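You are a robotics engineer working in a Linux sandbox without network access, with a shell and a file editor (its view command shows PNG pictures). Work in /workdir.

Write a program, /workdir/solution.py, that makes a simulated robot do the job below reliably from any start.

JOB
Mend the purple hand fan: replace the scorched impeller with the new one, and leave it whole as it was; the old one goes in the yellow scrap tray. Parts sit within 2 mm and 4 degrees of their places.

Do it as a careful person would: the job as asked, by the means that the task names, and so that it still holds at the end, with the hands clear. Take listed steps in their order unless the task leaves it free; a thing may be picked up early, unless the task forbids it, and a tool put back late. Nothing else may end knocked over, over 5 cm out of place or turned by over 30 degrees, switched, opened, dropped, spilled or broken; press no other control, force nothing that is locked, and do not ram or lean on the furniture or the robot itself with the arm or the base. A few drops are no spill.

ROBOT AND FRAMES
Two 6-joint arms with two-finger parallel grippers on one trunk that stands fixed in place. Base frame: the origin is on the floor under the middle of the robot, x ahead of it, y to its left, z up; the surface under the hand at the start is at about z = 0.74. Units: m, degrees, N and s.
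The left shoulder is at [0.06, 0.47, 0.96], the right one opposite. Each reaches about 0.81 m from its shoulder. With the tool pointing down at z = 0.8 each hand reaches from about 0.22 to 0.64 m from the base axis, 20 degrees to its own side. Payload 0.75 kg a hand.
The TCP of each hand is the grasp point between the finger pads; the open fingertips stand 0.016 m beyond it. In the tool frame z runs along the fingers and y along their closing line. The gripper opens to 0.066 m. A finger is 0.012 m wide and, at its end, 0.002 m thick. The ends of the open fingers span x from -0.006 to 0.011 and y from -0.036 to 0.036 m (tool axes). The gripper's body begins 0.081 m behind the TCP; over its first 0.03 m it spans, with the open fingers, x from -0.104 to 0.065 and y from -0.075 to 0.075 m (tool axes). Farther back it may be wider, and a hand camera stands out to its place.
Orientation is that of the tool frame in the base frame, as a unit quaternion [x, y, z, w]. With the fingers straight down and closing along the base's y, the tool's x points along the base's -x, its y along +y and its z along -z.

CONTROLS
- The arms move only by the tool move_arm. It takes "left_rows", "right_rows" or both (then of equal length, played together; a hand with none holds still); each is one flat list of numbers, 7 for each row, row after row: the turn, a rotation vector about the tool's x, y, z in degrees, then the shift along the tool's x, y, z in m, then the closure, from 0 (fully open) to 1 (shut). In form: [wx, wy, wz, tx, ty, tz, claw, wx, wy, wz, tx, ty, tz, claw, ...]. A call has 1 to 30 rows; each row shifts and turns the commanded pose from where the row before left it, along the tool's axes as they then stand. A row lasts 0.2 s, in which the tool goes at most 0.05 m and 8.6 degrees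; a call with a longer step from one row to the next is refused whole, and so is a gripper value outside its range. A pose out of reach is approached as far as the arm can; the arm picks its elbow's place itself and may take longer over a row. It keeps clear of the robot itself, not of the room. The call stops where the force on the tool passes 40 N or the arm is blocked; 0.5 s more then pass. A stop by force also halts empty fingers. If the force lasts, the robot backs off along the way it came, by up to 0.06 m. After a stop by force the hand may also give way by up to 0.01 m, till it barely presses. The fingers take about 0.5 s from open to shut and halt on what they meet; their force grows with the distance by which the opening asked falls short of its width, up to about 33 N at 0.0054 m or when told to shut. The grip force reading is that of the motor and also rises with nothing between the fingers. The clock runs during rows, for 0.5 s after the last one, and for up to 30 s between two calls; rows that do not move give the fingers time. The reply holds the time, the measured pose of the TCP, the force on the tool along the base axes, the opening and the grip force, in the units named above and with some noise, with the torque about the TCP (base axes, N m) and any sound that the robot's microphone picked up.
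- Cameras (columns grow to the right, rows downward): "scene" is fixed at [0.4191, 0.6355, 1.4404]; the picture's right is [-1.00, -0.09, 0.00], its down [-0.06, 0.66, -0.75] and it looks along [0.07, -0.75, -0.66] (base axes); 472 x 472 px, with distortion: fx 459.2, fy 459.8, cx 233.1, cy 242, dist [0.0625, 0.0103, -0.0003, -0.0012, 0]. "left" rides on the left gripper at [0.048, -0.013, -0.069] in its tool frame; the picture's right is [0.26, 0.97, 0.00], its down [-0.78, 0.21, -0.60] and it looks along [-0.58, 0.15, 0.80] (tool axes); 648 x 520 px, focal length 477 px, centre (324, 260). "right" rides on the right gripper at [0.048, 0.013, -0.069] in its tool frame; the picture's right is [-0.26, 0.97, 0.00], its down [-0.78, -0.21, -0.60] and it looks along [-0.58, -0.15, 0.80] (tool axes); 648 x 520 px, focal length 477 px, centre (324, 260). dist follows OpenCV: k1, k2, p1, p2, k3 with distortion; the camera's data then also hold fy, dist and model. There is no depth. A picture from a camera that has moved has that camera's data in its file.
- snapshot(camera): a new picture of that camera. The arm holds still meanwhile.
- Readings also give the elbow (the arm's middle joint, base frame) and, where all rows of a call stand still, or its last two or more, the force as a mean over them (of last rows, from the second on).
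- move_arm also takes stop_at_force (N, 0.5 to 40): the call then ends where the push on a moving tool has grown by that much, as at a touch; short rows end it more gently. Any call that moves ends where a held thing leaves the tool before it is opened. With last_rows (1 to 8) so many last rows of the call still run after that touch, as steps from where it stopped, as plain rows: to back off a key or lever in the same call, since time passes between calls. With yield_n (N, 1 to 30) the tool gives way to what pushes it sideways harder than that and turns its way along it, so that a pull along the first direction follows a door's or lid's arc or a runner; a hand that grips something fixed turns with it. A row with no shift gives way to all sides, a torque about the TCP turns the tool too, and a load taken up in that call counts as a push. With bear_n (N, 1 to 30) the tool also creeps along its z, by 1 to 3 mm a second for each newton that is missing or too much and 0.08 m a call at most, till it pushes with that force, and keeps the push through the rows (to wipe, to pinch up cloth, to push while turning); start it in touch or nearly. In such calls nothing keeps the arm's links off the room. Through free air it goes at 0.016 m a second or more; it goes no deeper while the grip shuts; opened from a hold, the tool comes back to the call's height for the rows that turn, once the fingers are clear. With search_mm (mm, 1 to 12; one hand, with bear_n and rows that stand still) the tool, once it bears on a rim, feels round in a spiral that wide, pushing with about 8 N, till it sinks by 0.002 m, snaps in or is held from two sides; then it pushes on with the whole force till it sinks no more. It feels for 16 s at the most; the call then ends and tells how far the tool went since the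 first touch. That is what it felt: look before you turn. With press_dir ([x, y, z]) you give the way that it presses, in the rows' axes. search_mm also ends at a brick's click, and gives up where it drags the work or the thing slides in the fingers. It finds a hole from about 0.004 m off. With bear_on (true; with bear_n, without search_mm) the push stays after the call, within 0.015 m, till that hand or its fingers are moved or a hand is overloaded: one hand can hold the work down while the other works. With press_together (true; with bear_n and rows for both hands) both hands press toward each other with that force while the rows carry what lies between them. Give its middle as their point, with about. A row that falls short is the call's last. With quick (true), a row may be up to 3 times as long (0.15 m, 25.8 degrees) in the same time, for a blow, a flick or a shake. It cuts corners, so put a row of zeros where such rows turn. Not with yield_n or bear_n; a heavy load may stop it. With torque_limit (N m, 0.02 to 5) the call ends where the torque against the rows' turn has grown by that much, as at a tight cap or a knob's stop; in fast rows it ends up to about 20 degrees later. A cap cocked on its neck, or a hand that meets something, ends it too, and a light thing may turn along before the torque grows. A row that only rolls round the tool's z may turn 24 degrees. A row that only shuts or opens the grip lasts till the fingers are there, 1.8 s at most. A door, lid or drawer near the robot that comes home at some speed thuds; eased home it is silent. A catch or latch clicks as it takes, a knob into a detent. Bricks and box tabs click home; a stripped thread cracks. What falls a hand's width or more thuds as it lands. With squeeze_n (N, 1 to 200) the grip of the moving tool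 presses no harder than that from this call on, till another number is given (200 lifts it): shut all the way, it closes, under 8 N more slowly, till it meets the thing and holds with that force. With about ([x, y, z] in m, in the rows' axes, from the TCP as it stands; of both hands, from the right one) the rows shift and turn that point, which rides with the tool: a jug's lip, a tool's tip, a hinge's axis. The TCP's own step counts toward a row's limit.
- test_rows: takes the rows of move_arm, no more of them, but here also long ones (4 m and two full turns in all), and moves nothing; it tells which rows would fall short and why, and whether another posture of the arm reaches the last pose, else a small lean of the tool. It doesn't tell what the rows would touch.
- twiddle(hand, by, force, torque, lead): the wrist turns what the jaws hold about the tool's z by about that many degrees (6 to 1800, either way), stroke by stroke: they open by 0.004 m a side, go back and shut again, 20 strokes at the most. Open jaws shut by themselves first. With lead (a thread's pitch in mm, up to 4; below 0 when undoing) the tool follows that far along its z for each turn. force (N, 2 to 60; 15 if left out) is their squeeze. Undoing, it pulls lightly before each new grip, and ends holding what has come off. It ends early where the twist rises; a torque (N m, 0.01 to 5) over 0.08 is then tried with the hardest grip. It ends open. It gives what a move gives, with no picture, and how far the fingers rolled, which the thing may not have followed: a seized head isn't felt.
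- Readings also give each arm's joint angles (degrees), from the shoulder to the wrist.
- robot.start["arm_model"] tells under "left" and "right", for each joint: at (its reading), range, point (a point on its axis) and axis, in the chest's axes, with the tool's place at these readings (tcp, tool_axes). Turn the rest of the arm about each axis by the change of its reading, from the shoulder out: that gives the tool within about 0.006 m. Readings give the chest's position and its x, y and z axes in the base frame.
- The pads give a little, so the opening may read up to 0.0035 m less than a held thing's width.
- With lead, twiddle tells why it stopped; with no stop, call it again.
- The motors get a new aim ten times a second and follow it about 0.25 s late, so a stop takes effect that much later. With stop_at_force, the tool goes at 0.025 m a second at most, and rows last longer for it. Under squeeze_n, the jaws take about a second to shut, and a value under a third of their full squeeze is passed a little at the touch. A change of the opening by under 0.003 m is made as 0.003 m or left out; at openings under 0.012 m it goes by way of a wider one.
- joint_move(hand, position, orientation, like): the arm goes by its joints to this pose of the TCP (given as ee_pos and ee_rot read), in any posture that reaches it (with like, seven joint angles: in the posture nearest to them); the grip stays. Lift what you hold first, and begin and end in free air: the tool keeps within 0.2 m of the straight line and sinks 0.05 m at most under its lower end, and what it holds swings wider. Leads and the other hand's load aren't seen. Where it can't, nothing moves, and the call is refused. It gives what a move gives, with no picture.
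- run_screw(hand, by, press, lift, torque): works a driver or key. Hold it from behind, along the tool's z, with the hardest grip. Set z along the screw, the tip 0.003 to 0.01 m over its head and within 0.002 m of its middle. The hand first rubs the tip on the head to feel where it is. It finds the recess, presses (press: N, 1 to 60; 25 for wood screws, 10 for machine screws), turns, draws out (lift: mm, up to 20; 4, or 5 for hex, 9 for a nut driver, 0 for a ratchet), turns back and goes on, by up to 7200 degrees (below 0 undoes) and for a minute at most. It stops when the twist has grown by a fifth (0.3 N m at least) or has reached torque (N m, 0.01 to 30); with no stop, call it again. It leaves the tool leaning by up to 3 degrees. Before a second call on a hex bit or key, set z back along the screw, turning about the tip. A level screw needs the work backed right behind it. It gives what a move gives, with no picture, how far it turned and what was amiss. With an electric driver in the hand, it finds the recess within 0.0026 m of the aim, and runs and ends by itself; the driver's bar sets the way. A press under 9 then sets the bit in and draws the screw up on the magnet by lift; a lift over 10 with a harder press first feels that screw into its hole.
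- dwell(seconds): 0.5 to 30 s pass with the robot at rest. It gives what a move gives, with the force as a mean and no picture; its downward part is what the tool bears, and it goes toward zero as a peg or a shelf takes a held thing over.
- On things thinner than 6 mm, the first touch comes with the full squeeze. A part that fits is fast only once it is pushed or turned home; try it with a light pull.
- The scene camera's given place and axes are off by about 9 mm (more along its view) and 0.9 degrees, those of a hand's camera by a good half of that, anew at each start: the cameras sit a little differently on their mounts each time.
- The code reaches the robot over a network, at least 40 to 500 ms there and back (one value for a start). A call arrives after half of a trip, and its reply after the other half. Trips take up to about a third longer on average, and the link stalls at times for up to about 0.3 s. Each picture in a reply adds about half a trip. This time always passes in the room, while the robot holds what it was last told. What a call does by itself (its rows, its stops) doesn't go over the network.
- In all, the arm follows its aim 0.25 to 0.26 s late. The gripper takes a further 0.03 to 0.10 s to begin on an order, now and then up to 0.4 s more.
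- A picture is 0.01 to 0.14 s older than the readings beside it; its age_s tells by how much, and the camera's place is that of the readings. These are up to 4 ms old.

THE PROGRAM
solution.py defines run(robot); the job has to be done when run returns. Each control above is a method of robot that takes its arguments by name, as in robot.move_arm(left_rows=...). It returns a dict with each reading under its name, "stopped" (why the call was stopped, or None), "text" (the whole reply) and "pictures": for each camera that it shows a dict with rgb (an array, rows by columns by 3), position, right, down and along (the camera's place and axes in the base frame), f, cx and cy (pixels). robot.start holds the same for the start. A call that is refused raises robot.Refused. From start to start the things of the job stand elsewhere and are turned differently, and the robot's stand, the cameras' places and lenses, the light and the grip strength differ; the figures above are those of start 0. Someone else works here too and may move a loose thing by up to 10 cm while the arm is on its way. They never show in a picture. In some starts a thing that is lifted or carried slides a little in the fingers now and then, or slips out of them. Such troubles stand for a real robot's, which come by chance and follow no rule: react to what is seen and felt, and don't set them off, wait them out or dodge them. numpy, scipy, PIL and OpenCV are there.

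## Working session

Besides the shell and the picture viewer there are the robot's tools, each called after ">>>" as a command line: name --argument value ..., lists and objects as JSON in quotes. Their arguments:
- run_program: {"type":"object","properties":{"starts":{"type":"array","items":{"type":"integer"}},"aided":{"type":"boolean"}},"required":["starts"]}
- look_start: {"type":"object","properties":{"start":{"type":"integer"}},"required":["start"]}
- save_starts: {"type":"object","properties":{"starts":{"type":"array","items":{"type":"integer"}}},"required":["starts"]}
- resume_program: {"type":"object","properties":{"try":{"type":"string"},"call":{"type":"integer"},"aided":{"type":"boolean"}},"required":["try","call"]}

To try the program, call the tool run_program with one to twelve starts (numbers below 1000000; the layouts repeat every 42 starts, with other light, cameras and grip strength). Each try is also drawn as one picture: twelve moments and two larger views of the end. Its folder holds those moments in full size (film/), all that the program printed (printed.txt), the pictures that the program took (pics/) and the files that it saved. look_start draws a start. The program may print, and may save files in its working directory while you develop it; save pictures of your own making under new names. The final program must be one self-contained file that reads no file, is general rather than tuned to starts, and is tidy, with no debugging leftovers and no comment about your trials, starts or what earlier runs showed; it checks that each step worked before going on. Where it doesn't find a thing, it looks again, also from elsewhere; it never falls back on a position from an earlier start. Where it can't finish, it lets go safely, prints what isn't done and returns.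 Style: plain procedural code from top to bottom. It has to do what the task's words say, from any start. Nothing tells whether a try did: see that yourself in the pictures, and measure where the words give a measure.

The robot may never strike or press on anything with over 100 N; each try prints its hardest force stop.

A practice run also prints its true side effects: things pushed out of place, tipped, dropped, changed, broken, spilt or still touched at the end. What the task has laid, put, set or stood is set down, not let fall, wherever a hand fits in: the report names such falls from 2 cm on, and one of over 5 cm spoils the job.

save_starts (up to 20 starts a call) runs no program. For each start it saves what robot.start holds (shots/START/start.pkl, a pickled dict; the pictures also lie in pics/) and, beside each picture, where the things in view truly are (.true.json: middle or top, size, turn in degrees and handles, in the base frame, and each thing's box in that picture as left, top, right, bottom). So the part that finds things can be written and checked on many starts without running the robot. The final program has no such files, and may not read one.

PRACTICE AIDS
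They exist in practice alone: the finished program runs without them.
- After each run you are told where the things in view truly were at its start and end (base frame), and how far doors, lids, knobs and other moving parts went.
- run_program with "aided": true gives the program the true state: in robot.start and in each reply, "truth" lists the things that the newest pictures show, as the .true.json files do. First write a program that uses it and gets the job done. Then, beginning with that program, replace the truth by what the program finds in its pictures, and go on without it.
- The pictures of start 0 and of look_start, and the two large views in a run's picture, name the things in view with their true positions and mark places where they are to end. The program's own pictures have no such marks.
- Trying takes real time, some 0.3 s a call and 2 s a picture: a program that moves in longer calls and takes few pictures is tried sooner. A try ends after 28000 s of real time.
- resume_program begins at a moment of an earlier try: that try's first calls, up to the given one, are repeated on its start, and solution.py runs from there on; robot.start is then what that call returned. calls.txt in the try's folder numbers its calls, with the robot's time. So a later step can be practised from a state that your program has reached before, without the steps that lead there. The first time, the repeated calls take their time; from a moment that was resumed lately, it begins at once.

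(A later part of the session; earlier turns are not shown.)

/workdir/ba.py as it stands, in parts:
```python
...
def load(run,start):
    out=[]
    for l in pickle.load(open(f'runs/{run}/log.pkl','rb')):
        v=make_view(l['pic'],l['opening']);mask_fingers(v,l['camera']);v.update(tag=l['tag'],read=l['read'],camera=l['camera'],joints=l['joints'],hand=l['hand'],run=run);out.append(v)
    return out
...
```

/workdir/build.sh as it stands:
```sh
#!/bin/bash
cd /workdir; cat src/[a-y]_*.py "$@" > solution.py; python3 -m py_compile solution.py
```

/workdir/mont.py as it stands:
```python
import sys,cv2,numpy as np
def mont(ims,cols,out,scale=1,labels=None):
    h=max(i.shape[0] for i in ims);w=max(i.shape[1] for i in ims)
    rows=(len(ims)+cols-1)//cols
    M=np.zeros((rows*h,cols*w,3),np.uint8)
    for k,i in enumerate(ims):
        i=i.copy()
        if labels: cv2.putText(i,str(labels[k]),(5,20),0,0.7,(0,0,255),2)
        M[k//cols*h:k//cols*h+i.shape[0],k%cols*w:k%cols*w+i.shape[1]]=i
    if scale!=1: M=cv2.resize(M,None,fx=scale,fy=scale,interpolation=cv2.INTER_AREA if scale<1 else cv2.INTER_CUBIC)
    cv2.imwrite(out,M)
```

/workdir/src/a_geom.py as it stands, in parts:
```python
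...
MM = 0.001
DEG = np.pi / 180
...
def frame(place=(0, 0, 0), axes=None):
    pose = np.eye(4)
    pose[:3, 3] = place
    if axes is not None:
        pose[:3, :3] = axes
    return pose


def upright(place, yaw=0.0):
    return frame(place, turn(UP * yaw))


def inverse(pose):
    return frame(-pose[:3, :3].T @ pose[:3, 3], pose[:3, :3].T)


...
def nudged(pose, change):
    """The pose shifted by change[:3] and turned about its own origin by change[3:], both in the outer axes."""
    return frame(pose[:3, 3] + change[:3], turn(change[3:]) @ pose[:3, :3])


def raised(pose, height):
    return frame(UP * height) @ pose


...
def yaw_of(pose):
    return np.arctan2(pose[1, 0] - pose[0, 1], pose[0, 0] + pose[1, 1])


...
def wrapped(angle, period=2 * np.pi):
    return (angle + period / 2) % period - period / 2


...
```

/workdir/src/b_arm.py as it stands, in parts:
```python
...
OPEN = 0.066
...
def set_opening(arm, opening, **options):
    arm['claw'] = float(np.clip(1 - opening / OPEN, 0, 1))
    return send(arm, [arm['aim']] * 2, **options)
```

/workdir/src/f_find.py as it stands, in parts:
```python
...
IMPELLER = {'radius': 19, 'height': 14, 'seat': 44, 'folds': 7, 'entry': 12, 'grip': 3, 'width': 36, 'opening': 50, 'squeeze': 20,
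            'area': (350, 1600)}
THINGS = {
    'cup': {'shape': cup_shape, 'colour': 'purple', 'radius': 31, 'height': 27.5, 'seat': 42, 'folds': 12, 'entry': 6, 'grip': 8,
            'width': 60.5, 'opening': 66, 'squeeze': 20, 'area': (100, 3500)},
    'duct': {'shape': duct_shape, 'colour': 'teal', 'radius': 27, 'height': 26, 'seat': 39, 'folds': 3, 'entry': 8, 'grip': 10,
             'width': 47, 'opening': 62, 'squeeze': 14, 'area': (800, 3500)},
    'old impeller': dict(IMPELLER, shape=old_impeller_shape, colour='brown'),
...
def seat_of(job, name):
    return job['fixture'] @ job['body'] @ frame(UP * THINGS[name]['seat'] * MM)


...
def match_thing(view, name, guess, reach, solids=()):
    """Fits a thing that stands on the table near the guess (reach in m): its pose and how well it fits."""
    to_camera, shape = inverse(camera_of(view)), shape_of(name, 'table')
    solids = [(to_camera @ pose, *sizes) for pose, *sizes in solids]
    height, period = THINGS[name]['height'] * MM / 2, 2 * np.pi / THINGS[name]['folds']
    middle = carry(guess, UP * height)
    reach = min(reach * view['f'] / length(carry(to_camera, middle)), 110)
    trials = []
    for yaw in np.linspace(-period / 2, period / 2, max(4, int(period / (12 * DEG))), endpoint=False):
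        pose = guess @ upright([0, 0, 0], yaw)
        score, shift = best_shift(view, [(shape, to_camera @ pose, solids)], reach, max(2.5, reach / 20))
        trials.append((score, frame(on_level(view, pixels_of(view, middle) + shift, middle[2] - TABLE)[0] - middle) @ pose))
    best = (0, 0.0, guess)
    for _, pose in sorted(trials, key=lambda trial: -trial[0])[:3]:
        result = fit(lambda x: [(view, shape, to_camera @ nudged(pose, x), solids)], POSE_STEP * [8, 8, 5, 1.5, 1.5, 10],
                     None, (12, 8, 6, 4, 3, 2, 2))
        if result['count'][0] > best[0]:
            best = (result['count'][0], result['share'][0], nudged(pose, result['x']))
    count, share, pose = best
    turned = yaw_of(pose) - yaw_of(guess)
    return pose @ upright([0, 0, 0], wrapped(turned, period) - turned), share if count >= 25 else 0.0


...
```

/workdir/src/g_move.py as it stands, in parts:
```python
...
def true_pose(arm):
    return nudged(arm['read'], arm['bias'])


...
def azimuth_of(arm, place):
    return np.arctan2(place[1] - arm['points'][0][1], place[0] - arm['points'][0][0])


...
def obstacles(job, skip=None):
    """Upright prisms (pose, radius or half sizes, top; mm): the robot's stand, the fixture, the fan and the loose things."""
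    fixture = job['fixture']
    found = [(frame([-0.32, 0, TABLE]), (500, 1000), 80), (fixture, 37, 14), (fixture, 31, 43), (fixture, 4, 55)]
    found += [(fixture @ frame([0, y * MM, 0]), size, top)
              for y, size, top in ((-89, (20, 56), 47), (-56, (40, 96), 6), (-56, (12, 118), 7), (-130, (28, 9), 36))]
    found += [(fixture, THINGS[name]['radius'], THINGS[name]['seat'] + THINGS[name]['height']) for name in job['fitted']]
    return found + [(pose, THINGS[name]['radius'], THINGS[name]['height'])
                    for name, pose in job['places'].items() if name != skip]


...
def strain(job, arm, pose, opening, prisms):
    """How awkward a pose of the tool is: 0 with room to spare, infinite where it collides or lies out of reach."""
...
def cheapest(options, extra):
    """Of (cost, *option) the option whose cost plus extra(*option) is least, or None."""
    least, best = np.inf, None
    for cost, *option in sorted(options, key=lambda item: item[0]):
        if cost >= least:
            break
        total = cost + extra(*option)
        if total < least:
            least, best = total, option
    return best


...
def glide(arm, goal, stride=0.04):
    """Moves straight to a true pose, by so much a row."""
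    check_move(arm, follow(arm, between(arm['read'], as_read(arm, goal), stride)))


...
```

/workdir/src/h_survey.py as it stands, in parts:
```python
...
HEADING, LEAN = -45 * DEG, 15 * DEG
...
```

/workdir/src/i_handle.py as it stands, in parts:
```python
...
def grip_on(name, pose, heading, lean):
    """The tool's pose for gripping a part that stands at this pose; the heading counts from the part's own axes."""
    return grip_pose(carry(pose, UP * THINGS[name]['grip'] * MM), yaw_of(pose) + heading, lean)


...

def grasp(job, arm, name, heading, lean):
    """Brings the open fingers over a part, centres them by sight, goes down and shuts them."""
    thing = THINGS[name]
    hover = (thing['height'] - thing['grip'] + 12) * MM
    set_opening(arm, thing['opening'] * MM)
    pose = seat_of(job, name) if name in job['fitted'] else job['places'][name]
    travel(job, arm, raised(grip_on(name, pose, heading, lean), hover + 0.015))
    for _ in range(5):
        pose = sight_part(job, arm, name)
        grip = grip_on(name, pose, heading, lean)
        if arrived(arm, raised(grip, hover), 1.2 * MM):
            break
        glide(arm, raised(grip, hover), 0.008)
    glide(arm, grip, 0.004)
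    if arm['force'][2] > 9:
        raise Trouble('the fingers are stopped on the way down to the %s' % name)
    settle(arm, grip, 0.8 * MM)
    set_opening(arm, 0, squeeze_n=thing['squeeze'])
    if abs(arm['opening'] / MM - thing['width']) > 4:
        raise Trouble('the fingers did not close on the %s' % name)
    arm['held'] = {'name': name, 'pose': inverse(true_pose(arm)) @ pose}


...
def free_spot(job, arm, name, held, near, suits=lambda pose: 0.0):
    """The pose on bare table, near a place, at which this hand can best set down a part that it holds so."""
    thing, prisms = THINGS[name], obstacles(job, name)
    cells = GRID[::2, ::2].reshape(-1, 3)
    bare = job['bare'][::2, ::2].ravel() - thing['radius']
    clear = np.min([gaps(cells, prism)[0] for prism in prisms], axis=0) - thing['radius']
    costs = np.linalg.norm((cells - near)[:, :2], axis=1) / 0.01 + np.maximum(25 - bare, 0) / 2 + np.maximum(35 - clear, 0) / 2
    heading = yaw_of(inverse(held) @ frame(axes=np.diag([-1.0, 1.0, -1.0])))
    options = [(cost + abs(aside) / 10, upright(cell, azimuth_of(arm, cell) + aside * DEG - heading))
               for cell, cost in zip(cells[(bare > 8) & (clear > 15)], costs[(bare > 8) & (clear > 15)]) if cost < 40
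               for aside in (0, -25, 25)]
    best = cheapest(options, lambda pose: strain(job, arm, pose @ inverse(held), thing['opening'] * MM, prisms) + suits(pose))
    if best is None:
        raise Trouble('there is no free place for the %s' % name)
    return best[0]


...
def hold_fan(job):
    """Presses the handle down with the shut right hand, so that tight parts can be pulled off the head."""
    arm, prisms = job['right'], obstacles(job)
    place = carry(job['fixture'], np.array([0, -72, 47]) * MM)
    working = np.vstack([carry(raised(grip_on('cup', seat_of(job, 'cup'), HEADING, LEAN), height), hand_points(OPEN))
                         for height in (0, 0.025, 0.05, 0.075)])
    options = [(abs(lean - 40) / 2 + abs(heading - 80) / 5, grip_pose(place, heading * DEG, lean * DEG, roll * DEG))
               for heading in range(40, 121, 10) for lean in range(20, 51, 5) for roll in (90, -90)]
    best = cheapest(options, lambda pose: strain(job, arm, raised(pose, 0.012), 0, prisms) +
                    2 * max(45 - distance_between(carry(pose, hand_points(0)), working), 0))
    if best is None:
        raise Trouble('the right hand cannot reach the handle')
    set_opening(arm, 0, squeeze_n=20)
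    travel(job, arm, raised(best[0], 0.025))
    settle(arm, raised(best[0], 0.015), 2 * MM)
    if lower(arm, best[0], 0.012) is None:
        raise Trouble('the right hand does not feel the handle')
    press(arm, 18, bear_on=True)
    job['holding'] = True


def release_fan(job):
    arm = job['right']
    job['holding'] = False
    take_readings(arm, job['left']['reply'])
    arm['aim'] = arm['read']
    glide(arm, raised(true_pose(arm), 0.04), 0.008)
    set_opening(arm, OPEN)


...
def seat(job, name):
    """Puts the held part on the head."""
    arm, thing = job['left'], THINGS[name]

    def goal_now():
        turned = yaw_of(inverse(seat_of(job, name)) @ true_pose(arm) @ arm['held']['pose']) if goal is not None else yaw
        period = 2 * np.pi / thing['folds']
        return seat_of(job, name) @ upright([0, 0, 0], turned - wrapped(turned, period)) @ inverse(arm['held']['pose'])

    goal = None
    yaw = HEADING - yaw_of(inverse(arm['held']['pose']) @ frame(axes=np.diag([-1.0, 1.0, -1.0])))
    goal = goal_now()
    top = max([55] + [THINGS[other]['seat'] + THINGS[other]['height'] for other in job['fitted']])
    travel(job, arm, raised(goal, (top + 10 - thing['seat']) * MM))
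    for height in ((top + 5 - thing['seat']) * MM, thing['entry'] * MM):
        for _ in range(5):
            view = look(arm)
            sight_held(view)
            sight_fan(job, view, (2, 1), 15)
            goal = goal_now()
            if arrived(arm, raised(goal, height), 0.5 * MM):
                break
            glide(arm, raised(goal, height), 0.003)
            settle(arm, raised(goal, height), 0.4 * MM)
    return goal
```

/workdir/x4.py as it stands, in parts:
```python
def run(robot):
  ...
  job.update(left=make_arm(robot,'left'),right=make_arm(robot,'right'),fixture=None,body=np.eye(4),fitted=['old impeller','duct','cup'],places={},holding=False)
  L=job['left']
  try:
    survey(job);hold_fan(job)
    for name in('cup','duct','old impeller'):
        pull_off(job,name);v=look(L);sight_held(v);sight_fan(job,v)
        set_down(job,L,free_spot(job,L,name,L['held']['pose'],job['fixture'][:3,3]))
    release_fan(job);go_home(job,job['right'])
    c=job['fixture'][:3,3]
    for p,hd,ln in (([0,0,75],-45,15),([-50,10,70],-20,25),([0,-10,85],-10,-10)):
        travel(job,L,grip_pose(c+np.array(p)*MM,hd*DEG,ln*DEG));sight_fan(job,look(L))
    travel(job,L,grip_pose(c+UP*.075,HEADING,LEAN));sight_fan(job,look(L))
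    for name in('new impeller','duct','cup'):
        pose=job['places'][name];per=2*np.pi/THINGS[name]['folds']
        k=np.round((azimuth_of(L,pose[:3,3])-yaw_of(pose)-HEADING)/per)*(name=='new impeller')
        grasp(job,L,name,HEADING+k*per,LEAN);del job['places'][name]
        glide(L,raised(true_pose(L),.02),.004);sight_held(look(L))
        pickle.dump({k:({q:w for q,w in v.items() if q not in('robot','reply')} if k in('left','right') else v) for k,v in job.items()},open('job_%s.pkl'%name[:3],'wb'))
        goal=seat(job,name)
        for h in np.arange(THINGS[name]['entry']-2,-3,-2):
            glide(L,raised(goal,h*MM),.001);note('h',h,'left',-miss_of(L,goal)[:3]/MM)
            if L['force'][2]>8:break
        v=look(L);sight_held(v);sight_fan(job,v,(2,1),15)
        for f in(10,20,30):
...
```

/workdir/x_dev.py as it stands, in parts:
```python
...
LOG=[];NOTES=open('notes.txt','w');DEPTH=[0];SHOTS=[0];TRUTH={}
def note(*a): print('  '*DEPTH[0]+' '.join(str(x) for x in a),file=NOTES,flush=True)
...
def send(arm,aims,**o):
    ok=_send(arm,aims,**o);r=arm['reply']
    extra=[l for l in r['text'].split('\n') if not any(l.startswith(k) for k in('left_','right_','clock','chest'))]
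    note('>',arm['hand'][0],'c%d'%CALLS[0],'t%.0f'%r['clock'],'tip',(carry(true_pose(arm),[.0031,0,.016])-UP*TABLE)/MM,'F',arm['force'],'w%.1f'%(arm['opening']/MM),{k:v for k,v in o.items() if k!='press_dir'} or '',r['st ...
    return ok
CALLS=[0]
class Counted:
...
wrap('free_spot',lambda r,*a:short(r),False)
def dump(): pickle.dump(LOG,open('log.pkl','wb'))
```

View /workdir/v/o1.png

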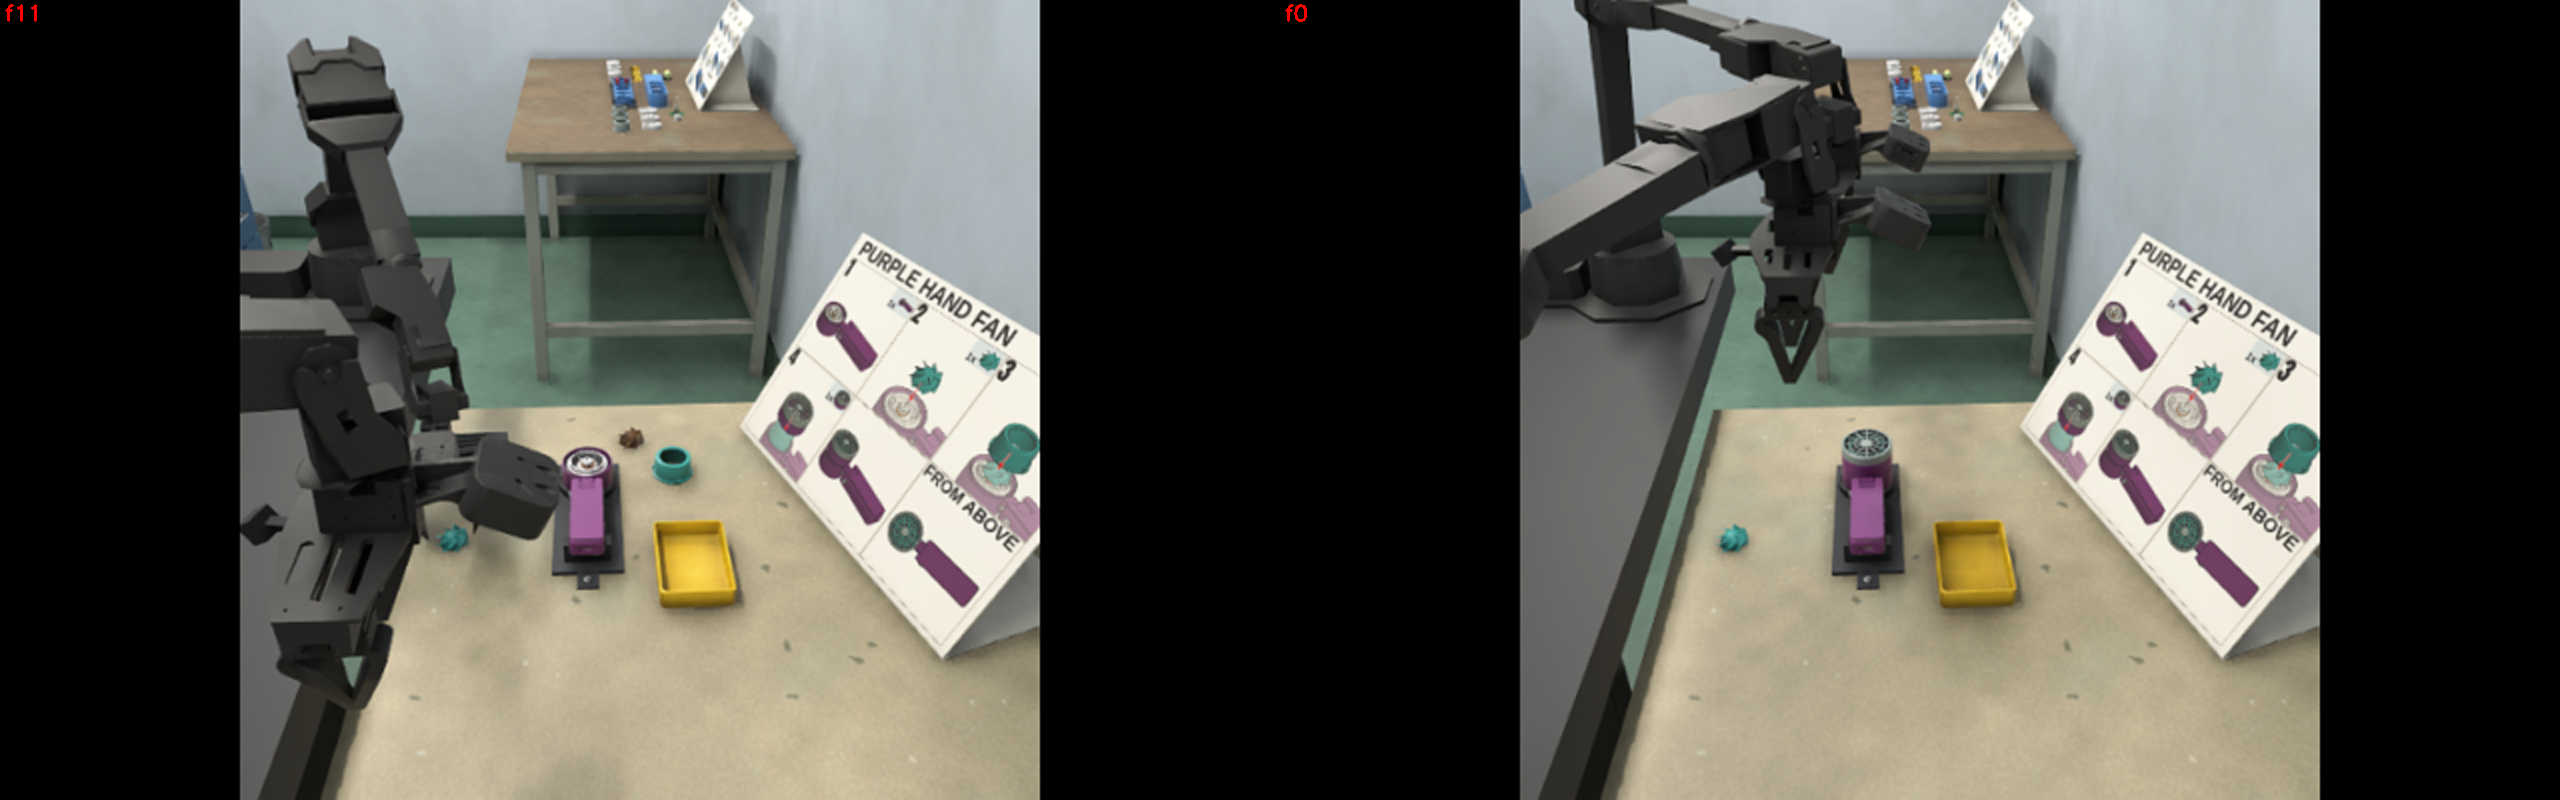

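View /workdir/v/o.png

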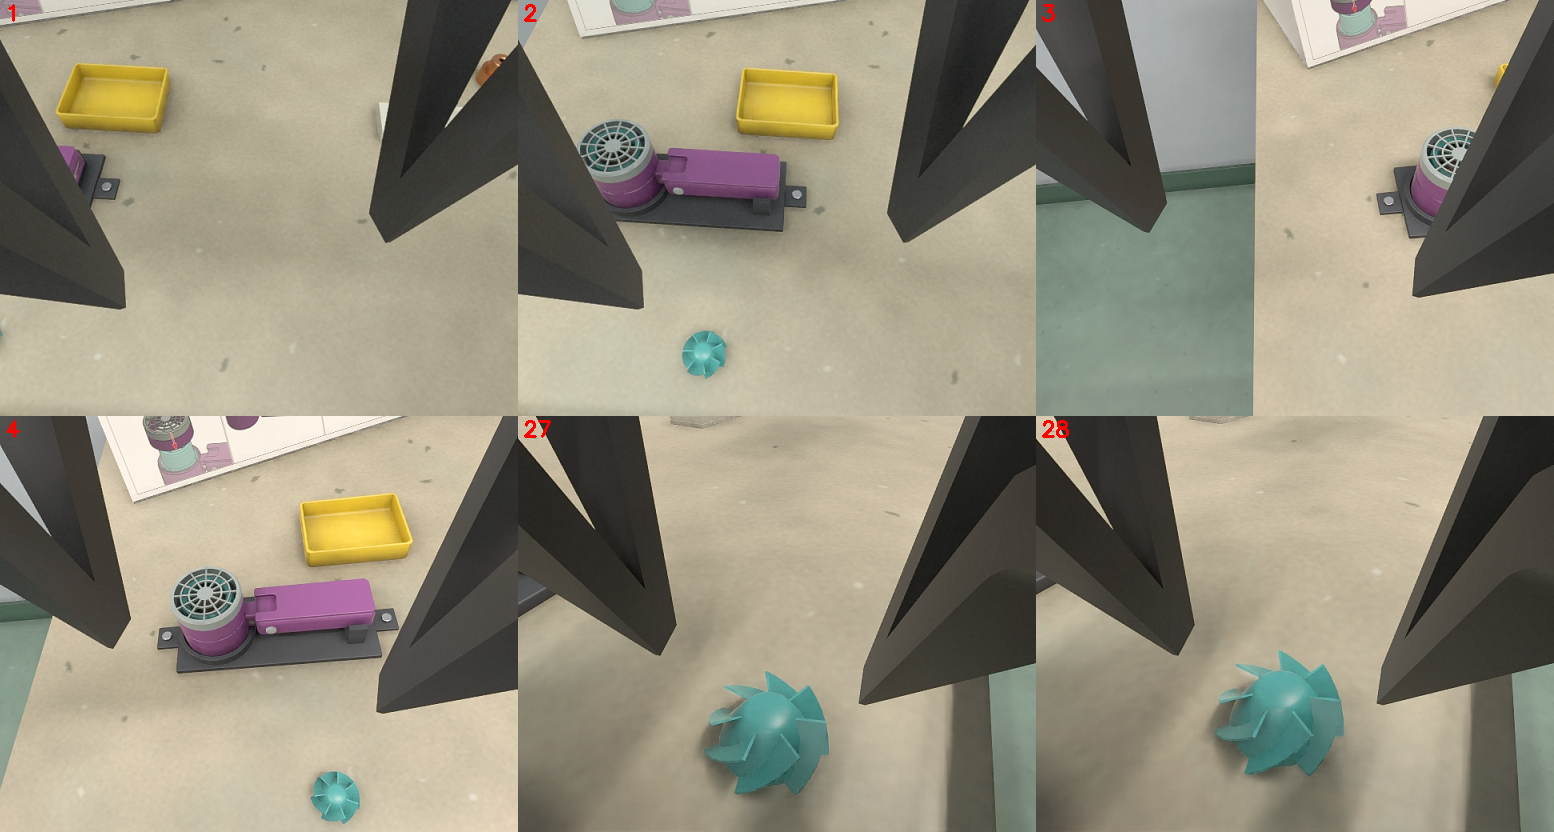

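```bash
cd /workdir && cat > t8.py <<'EOF'
from dev import *
ims=[]
for s in (2,0,5,9):
    st=pickle.load(open(f'shots/{s}/start.pkl','rb'));p=st['pictures']['scene']
    K=np.array([[p['f'],0,p['cx']-.5],[0,p['fy'],p['cy']-.5],[0,0,1]]);R=np.array([p['right'],p['down'],p['along']])
    im=cv2.resize((255*(p['rgb'][...,::-1]/255)**.5).astype('u1'),None,fx=1.6,fy=1.6,interpolation=cv2.INTER_CUBIC)
    for x,z,col in((.18,.833,(0,0,255)),(.16,.833,(0,255,0)),(.2,.833,(255,0,0))):
        P=np.array([[x,y,z] for y in np.arange(-.6,.61,.1)]);Pc=(P-p['position'])@R.T
        u=cv2.projectPoints(Pc,np.zeros(3),np.zeros(3),K,p['dist'])[0][:,0]
        for q in u[Pc[:,2]>.2]: cv2.circle(im,tuple(((q+.5)*1.6).astype(int)),2,col,-1)
    ims.append(im);print(s,p['position'])
mont(ims,2,'v/o.png')
EOF
python3 t8.py
```

```text
2 [ 0.42 -0.69  1.38]
0 [0.42 0.64 1.44]
5 [-0.09 -0.28  1.53]
9 [-0.48 -0.42  1.5 ]
```

View /workdir/v/o.png

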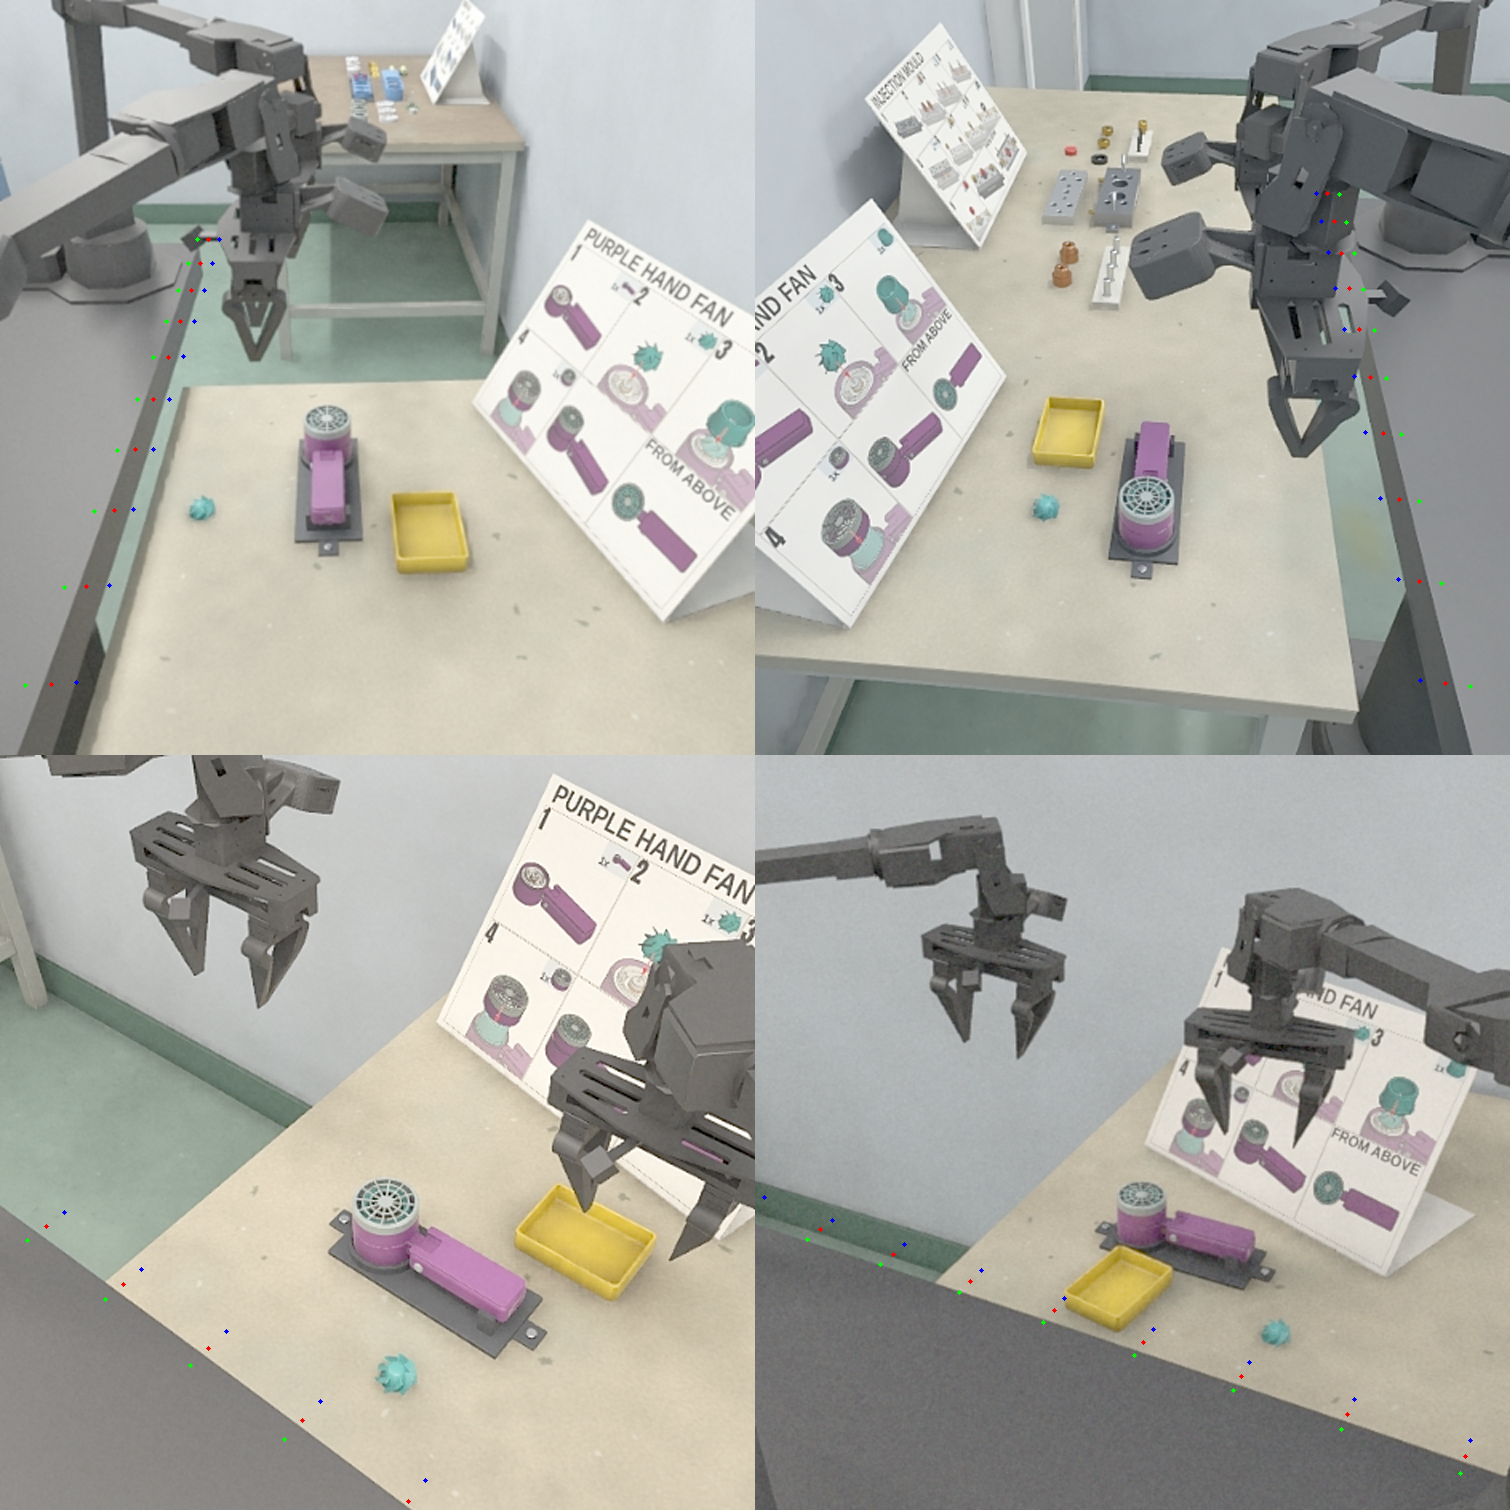

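```bash
cd /workdir && sed -i 's/(500, 1000), 80)/(500, 1000), 95)/' src/g_move.py && python3 vw.py 012 18 17 16 13 -c 2 -s 1.5 -z 100,200,550,520
```

```text
(no output)
```

View /workdir/v/o.png

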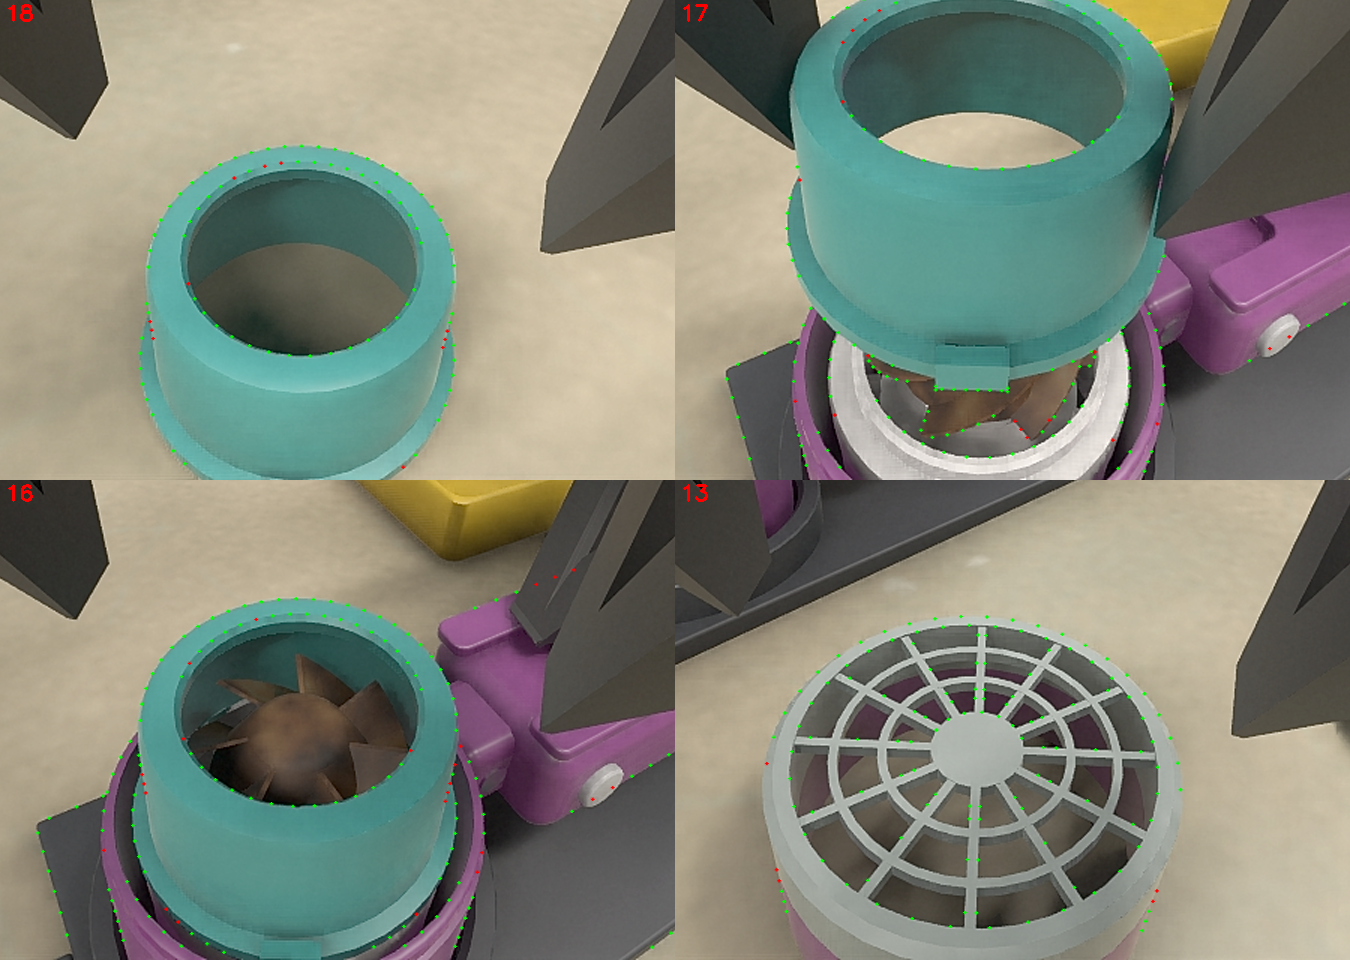

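```bash
cd /workdir && python3 - <<'EOF'
import re
p='src/f_find.py';s=open(p).read()
s=s.replace("""            best = (result['count'][0], result['share'][0], nudged(pose, result['x']))
    count, share, pose = best
    turned = yaw_of(pose) - yaw_of(guess)
    return pose @ upright([0, 0, 0], wrapped(turned, period) - turned), share if count >= 25 else 0.0
""","""            best = (result['count'][0], result['share'][0], nudged(pose, result['x']), result['doubt'][5] < 2 * DEG)
    count, share, pose, yaw_seen = best
    turned = yaw_of(pose) - yaw_of(guess)
    return pose @ upright([0, 0, 0], yaw_seen * wrapped(turned, period) - turned), share if count >= 25 else 0.0
""").replace("best = (0, 0.0, guess)","best = (0, 0.0, guess, False)")
open(p,'w').write(s)
p='src/i_handle.py';s=open(p).read()
s=s.replace('''def grasp(job''','''def fitting_grip(job, name, pose):
    """The left hand's best grip on a part at this pose that also suits the head: cost, heading and lean, or None."""
    arm, thing, prisms = job['left'], THINGS[name], obstacles(job, name)
    opening, period = thing['opening'] * MM, 2 * np.pi / thing['folds']
    azimuth = azimuth_of(arm, pose[:3, 3]) - yaw_of(pose)
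    options = [(abs(aside) / 6 + abs(lean - 15) / 3 + abs(wrapped(heading + k * period - azimuth)) / (10 * DEG), k, heading, lean * DEG)
               for aside in thing['asides'] for heading in [HEADING + aside * DEG] for lean in range(0, 31, 5)
               for k in range(thing['folds'])]

    def extra(k, heading, lean):
        return strain(job, arm, grip_on(name, pose, heading + k * period, lean), opening, prisms) + \\
            strain(job, arm, grip_on(name, seat_of(job, name), heading, lean), opening, prisms[:1])

    cost, best = cheapest([option for option in options if option[0] < 18], extra)
    return (cost, best[1] + best[0] * period, best[2]) if best else (np.inf, 0.0, 0.0)


def grasp(job''')
s=s.replace("    best = cheapest(options, lambda pose: strain(job, arm, pose @","    _, best = cheapest(options, lambda pose: strain(job, arm, pose @")
s=s.replace("""    best = cheapest(options, lambda pose: strain(job, arm, raised(pose, 0.012), 0, prisms) +
                    2 *""","""    _, best = cheapest(options, lambda pose: strain(job, arm, raised(pose, 0.012), 0, prisms) +
                       2 *""")
s=s.replace("""    yaw = HEADING - yaw_of(inverse(arm['held']['pose']) @ frame(axes=np.diag([-1.0, 1.0, -1.0])))""","""    yaw = HEADING - yaw_of(inverse(arm['held']['pose']) @ frame(axes=np.diag([-1.0, 1.0, -1.0])))""")
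s=s.replace("""    glide(arm, raised(true_pose(arm), 0.04), 0.008)
    set_opening(arm, OPEN)""","""    for _ in range(3):
        glide(arm, raised(true_pose(arm), 0.025), 0.008)""")
open(p,'w').write(s)
p='src/g_move.py';s=open(p).read()
s=s.replace('''the option whose cost plus extra(*option) is least, or None."""''','''the least cost plus extra(*option) and its option, which is None if all are infinite."""''').replace("""            least, best = total, option
    return best""","""            least, best = total, option
    return least, best""")
open(p,'w').write(s)
p='src/f_find.py';s=open(p).read()
s=s.replace("'area': (350, 1600)}","'asides': (0, 25.7, -25.7), 'area': (350, 1600)}").replace("'area': (100, 3500)}","'asides': (0, 10, -10), 'area': (100, 3500)}").replace("'area': (800, 3500)}","'asides': (0, 15, -15, 30, -30), 'area': (800, 3500)}")
open(p,'w').write(s)
p='x_dev.py';s=open(p).read()
s=s.replace("if not any(l.startswith(k) for k in('left_','right_','clock','chest'))]","if not any(l.startswith(k) for k in('left_','right_','left joints','right joints','clock','chest'))]\n    MOVES.append(dict(call=CALLS[0],hand=arm['hand'],aims=list(aims),aim=arm['aim'],read=arm['read'],joints=arm['joints'],force=arm['force'],torque=np.array(r[arm['hand']+'_wrist_torque']),o=o,text=r['text'],held=bool(arm['held']),bias=arm['bias']))")
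s=s.replace("CALLS=[0]","CALLS=[0];MOVES=[]").replace("def dump(): pickle.dump(LOG,open('log.pkl','wb'))","def dump(): pickle.dump(LOG,open('log.pkl','wb'));pickle.dump(MOVES,open('moves.pkl','wb'))")
open(p,'w').write(s)
p='x4.py';s=open(p).read()
a=s.index("    c=job['fixture']");b=s.index("    for name in('new impeller'")
s=s[:a]+s[b:]
s=s.replace("""        k=np.round((azimuth_of(L,pose[:3,3])-yaw_of(pose)-HEADING)/per)*(name=='new impeller')
        grasp(job,L,name,HEADING+k*per,LEAN)""","""        cost,hd,ln=fitting_grip(job,name,pose);note('grip',cost,hd/DEG,ln/DEG)
        grasp(job,L,name,hd,ln)""")
open(p,'w').write(s)
EOF
./build.sh x_dev.py x4.py
```

```text
(no output)
```

>>> run_program --starts '[2]' --aided true

```text
start 2: the program ran to its end; ended at 400 s after 323 calls; force stops 1, the hardest at 44 N; side effects: none; picture: runs/013_start2/film.png
truly, at the start (base frame, m): air duct middle [0.405, 0.095, 0.792], turned -90.0 degrees; new impeller middle [0.25, 0.003, 0.747], turned -24.0 degrees; rear cup middle [0.405, 0.095, 0.796], turned -90.0 degrees; scorched impeller middle [0.405, 0.095, 0.791], turned -90.0 degrees; yellow scrap tray top [0.52, -0.055, 0.744], turned -90.0 degrees; rejected hand fan middle [0.405, 0.038, 0.768], turned -90.0 degrees; yellow scrap tray middle [0.52, -0.055, 0.752], turned -90.0 degrees; guide pillar middle [0.51, -0.377, 0.766], turned -90.0 degrees
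truly, at the end (base frame, m): air duct middle [0.405, 0.095, 0.792], turned -90.0 degrees; new impeller middle [0.405, 0.095, 0.791], turned 64.0 degrees; rear cup middle [0.405, 0.095, 0.796], turned -90.0 degrees; scorched impeller middle [0.474, 0.18, 0.747], turned -79.0 degrees; yellow scrap tray top [0.52, -0.055, 0.744], turned -90.0 degrees; rejected hand fan middle [0.405, 0.038, 0.768], turned -90.0 degrees
```

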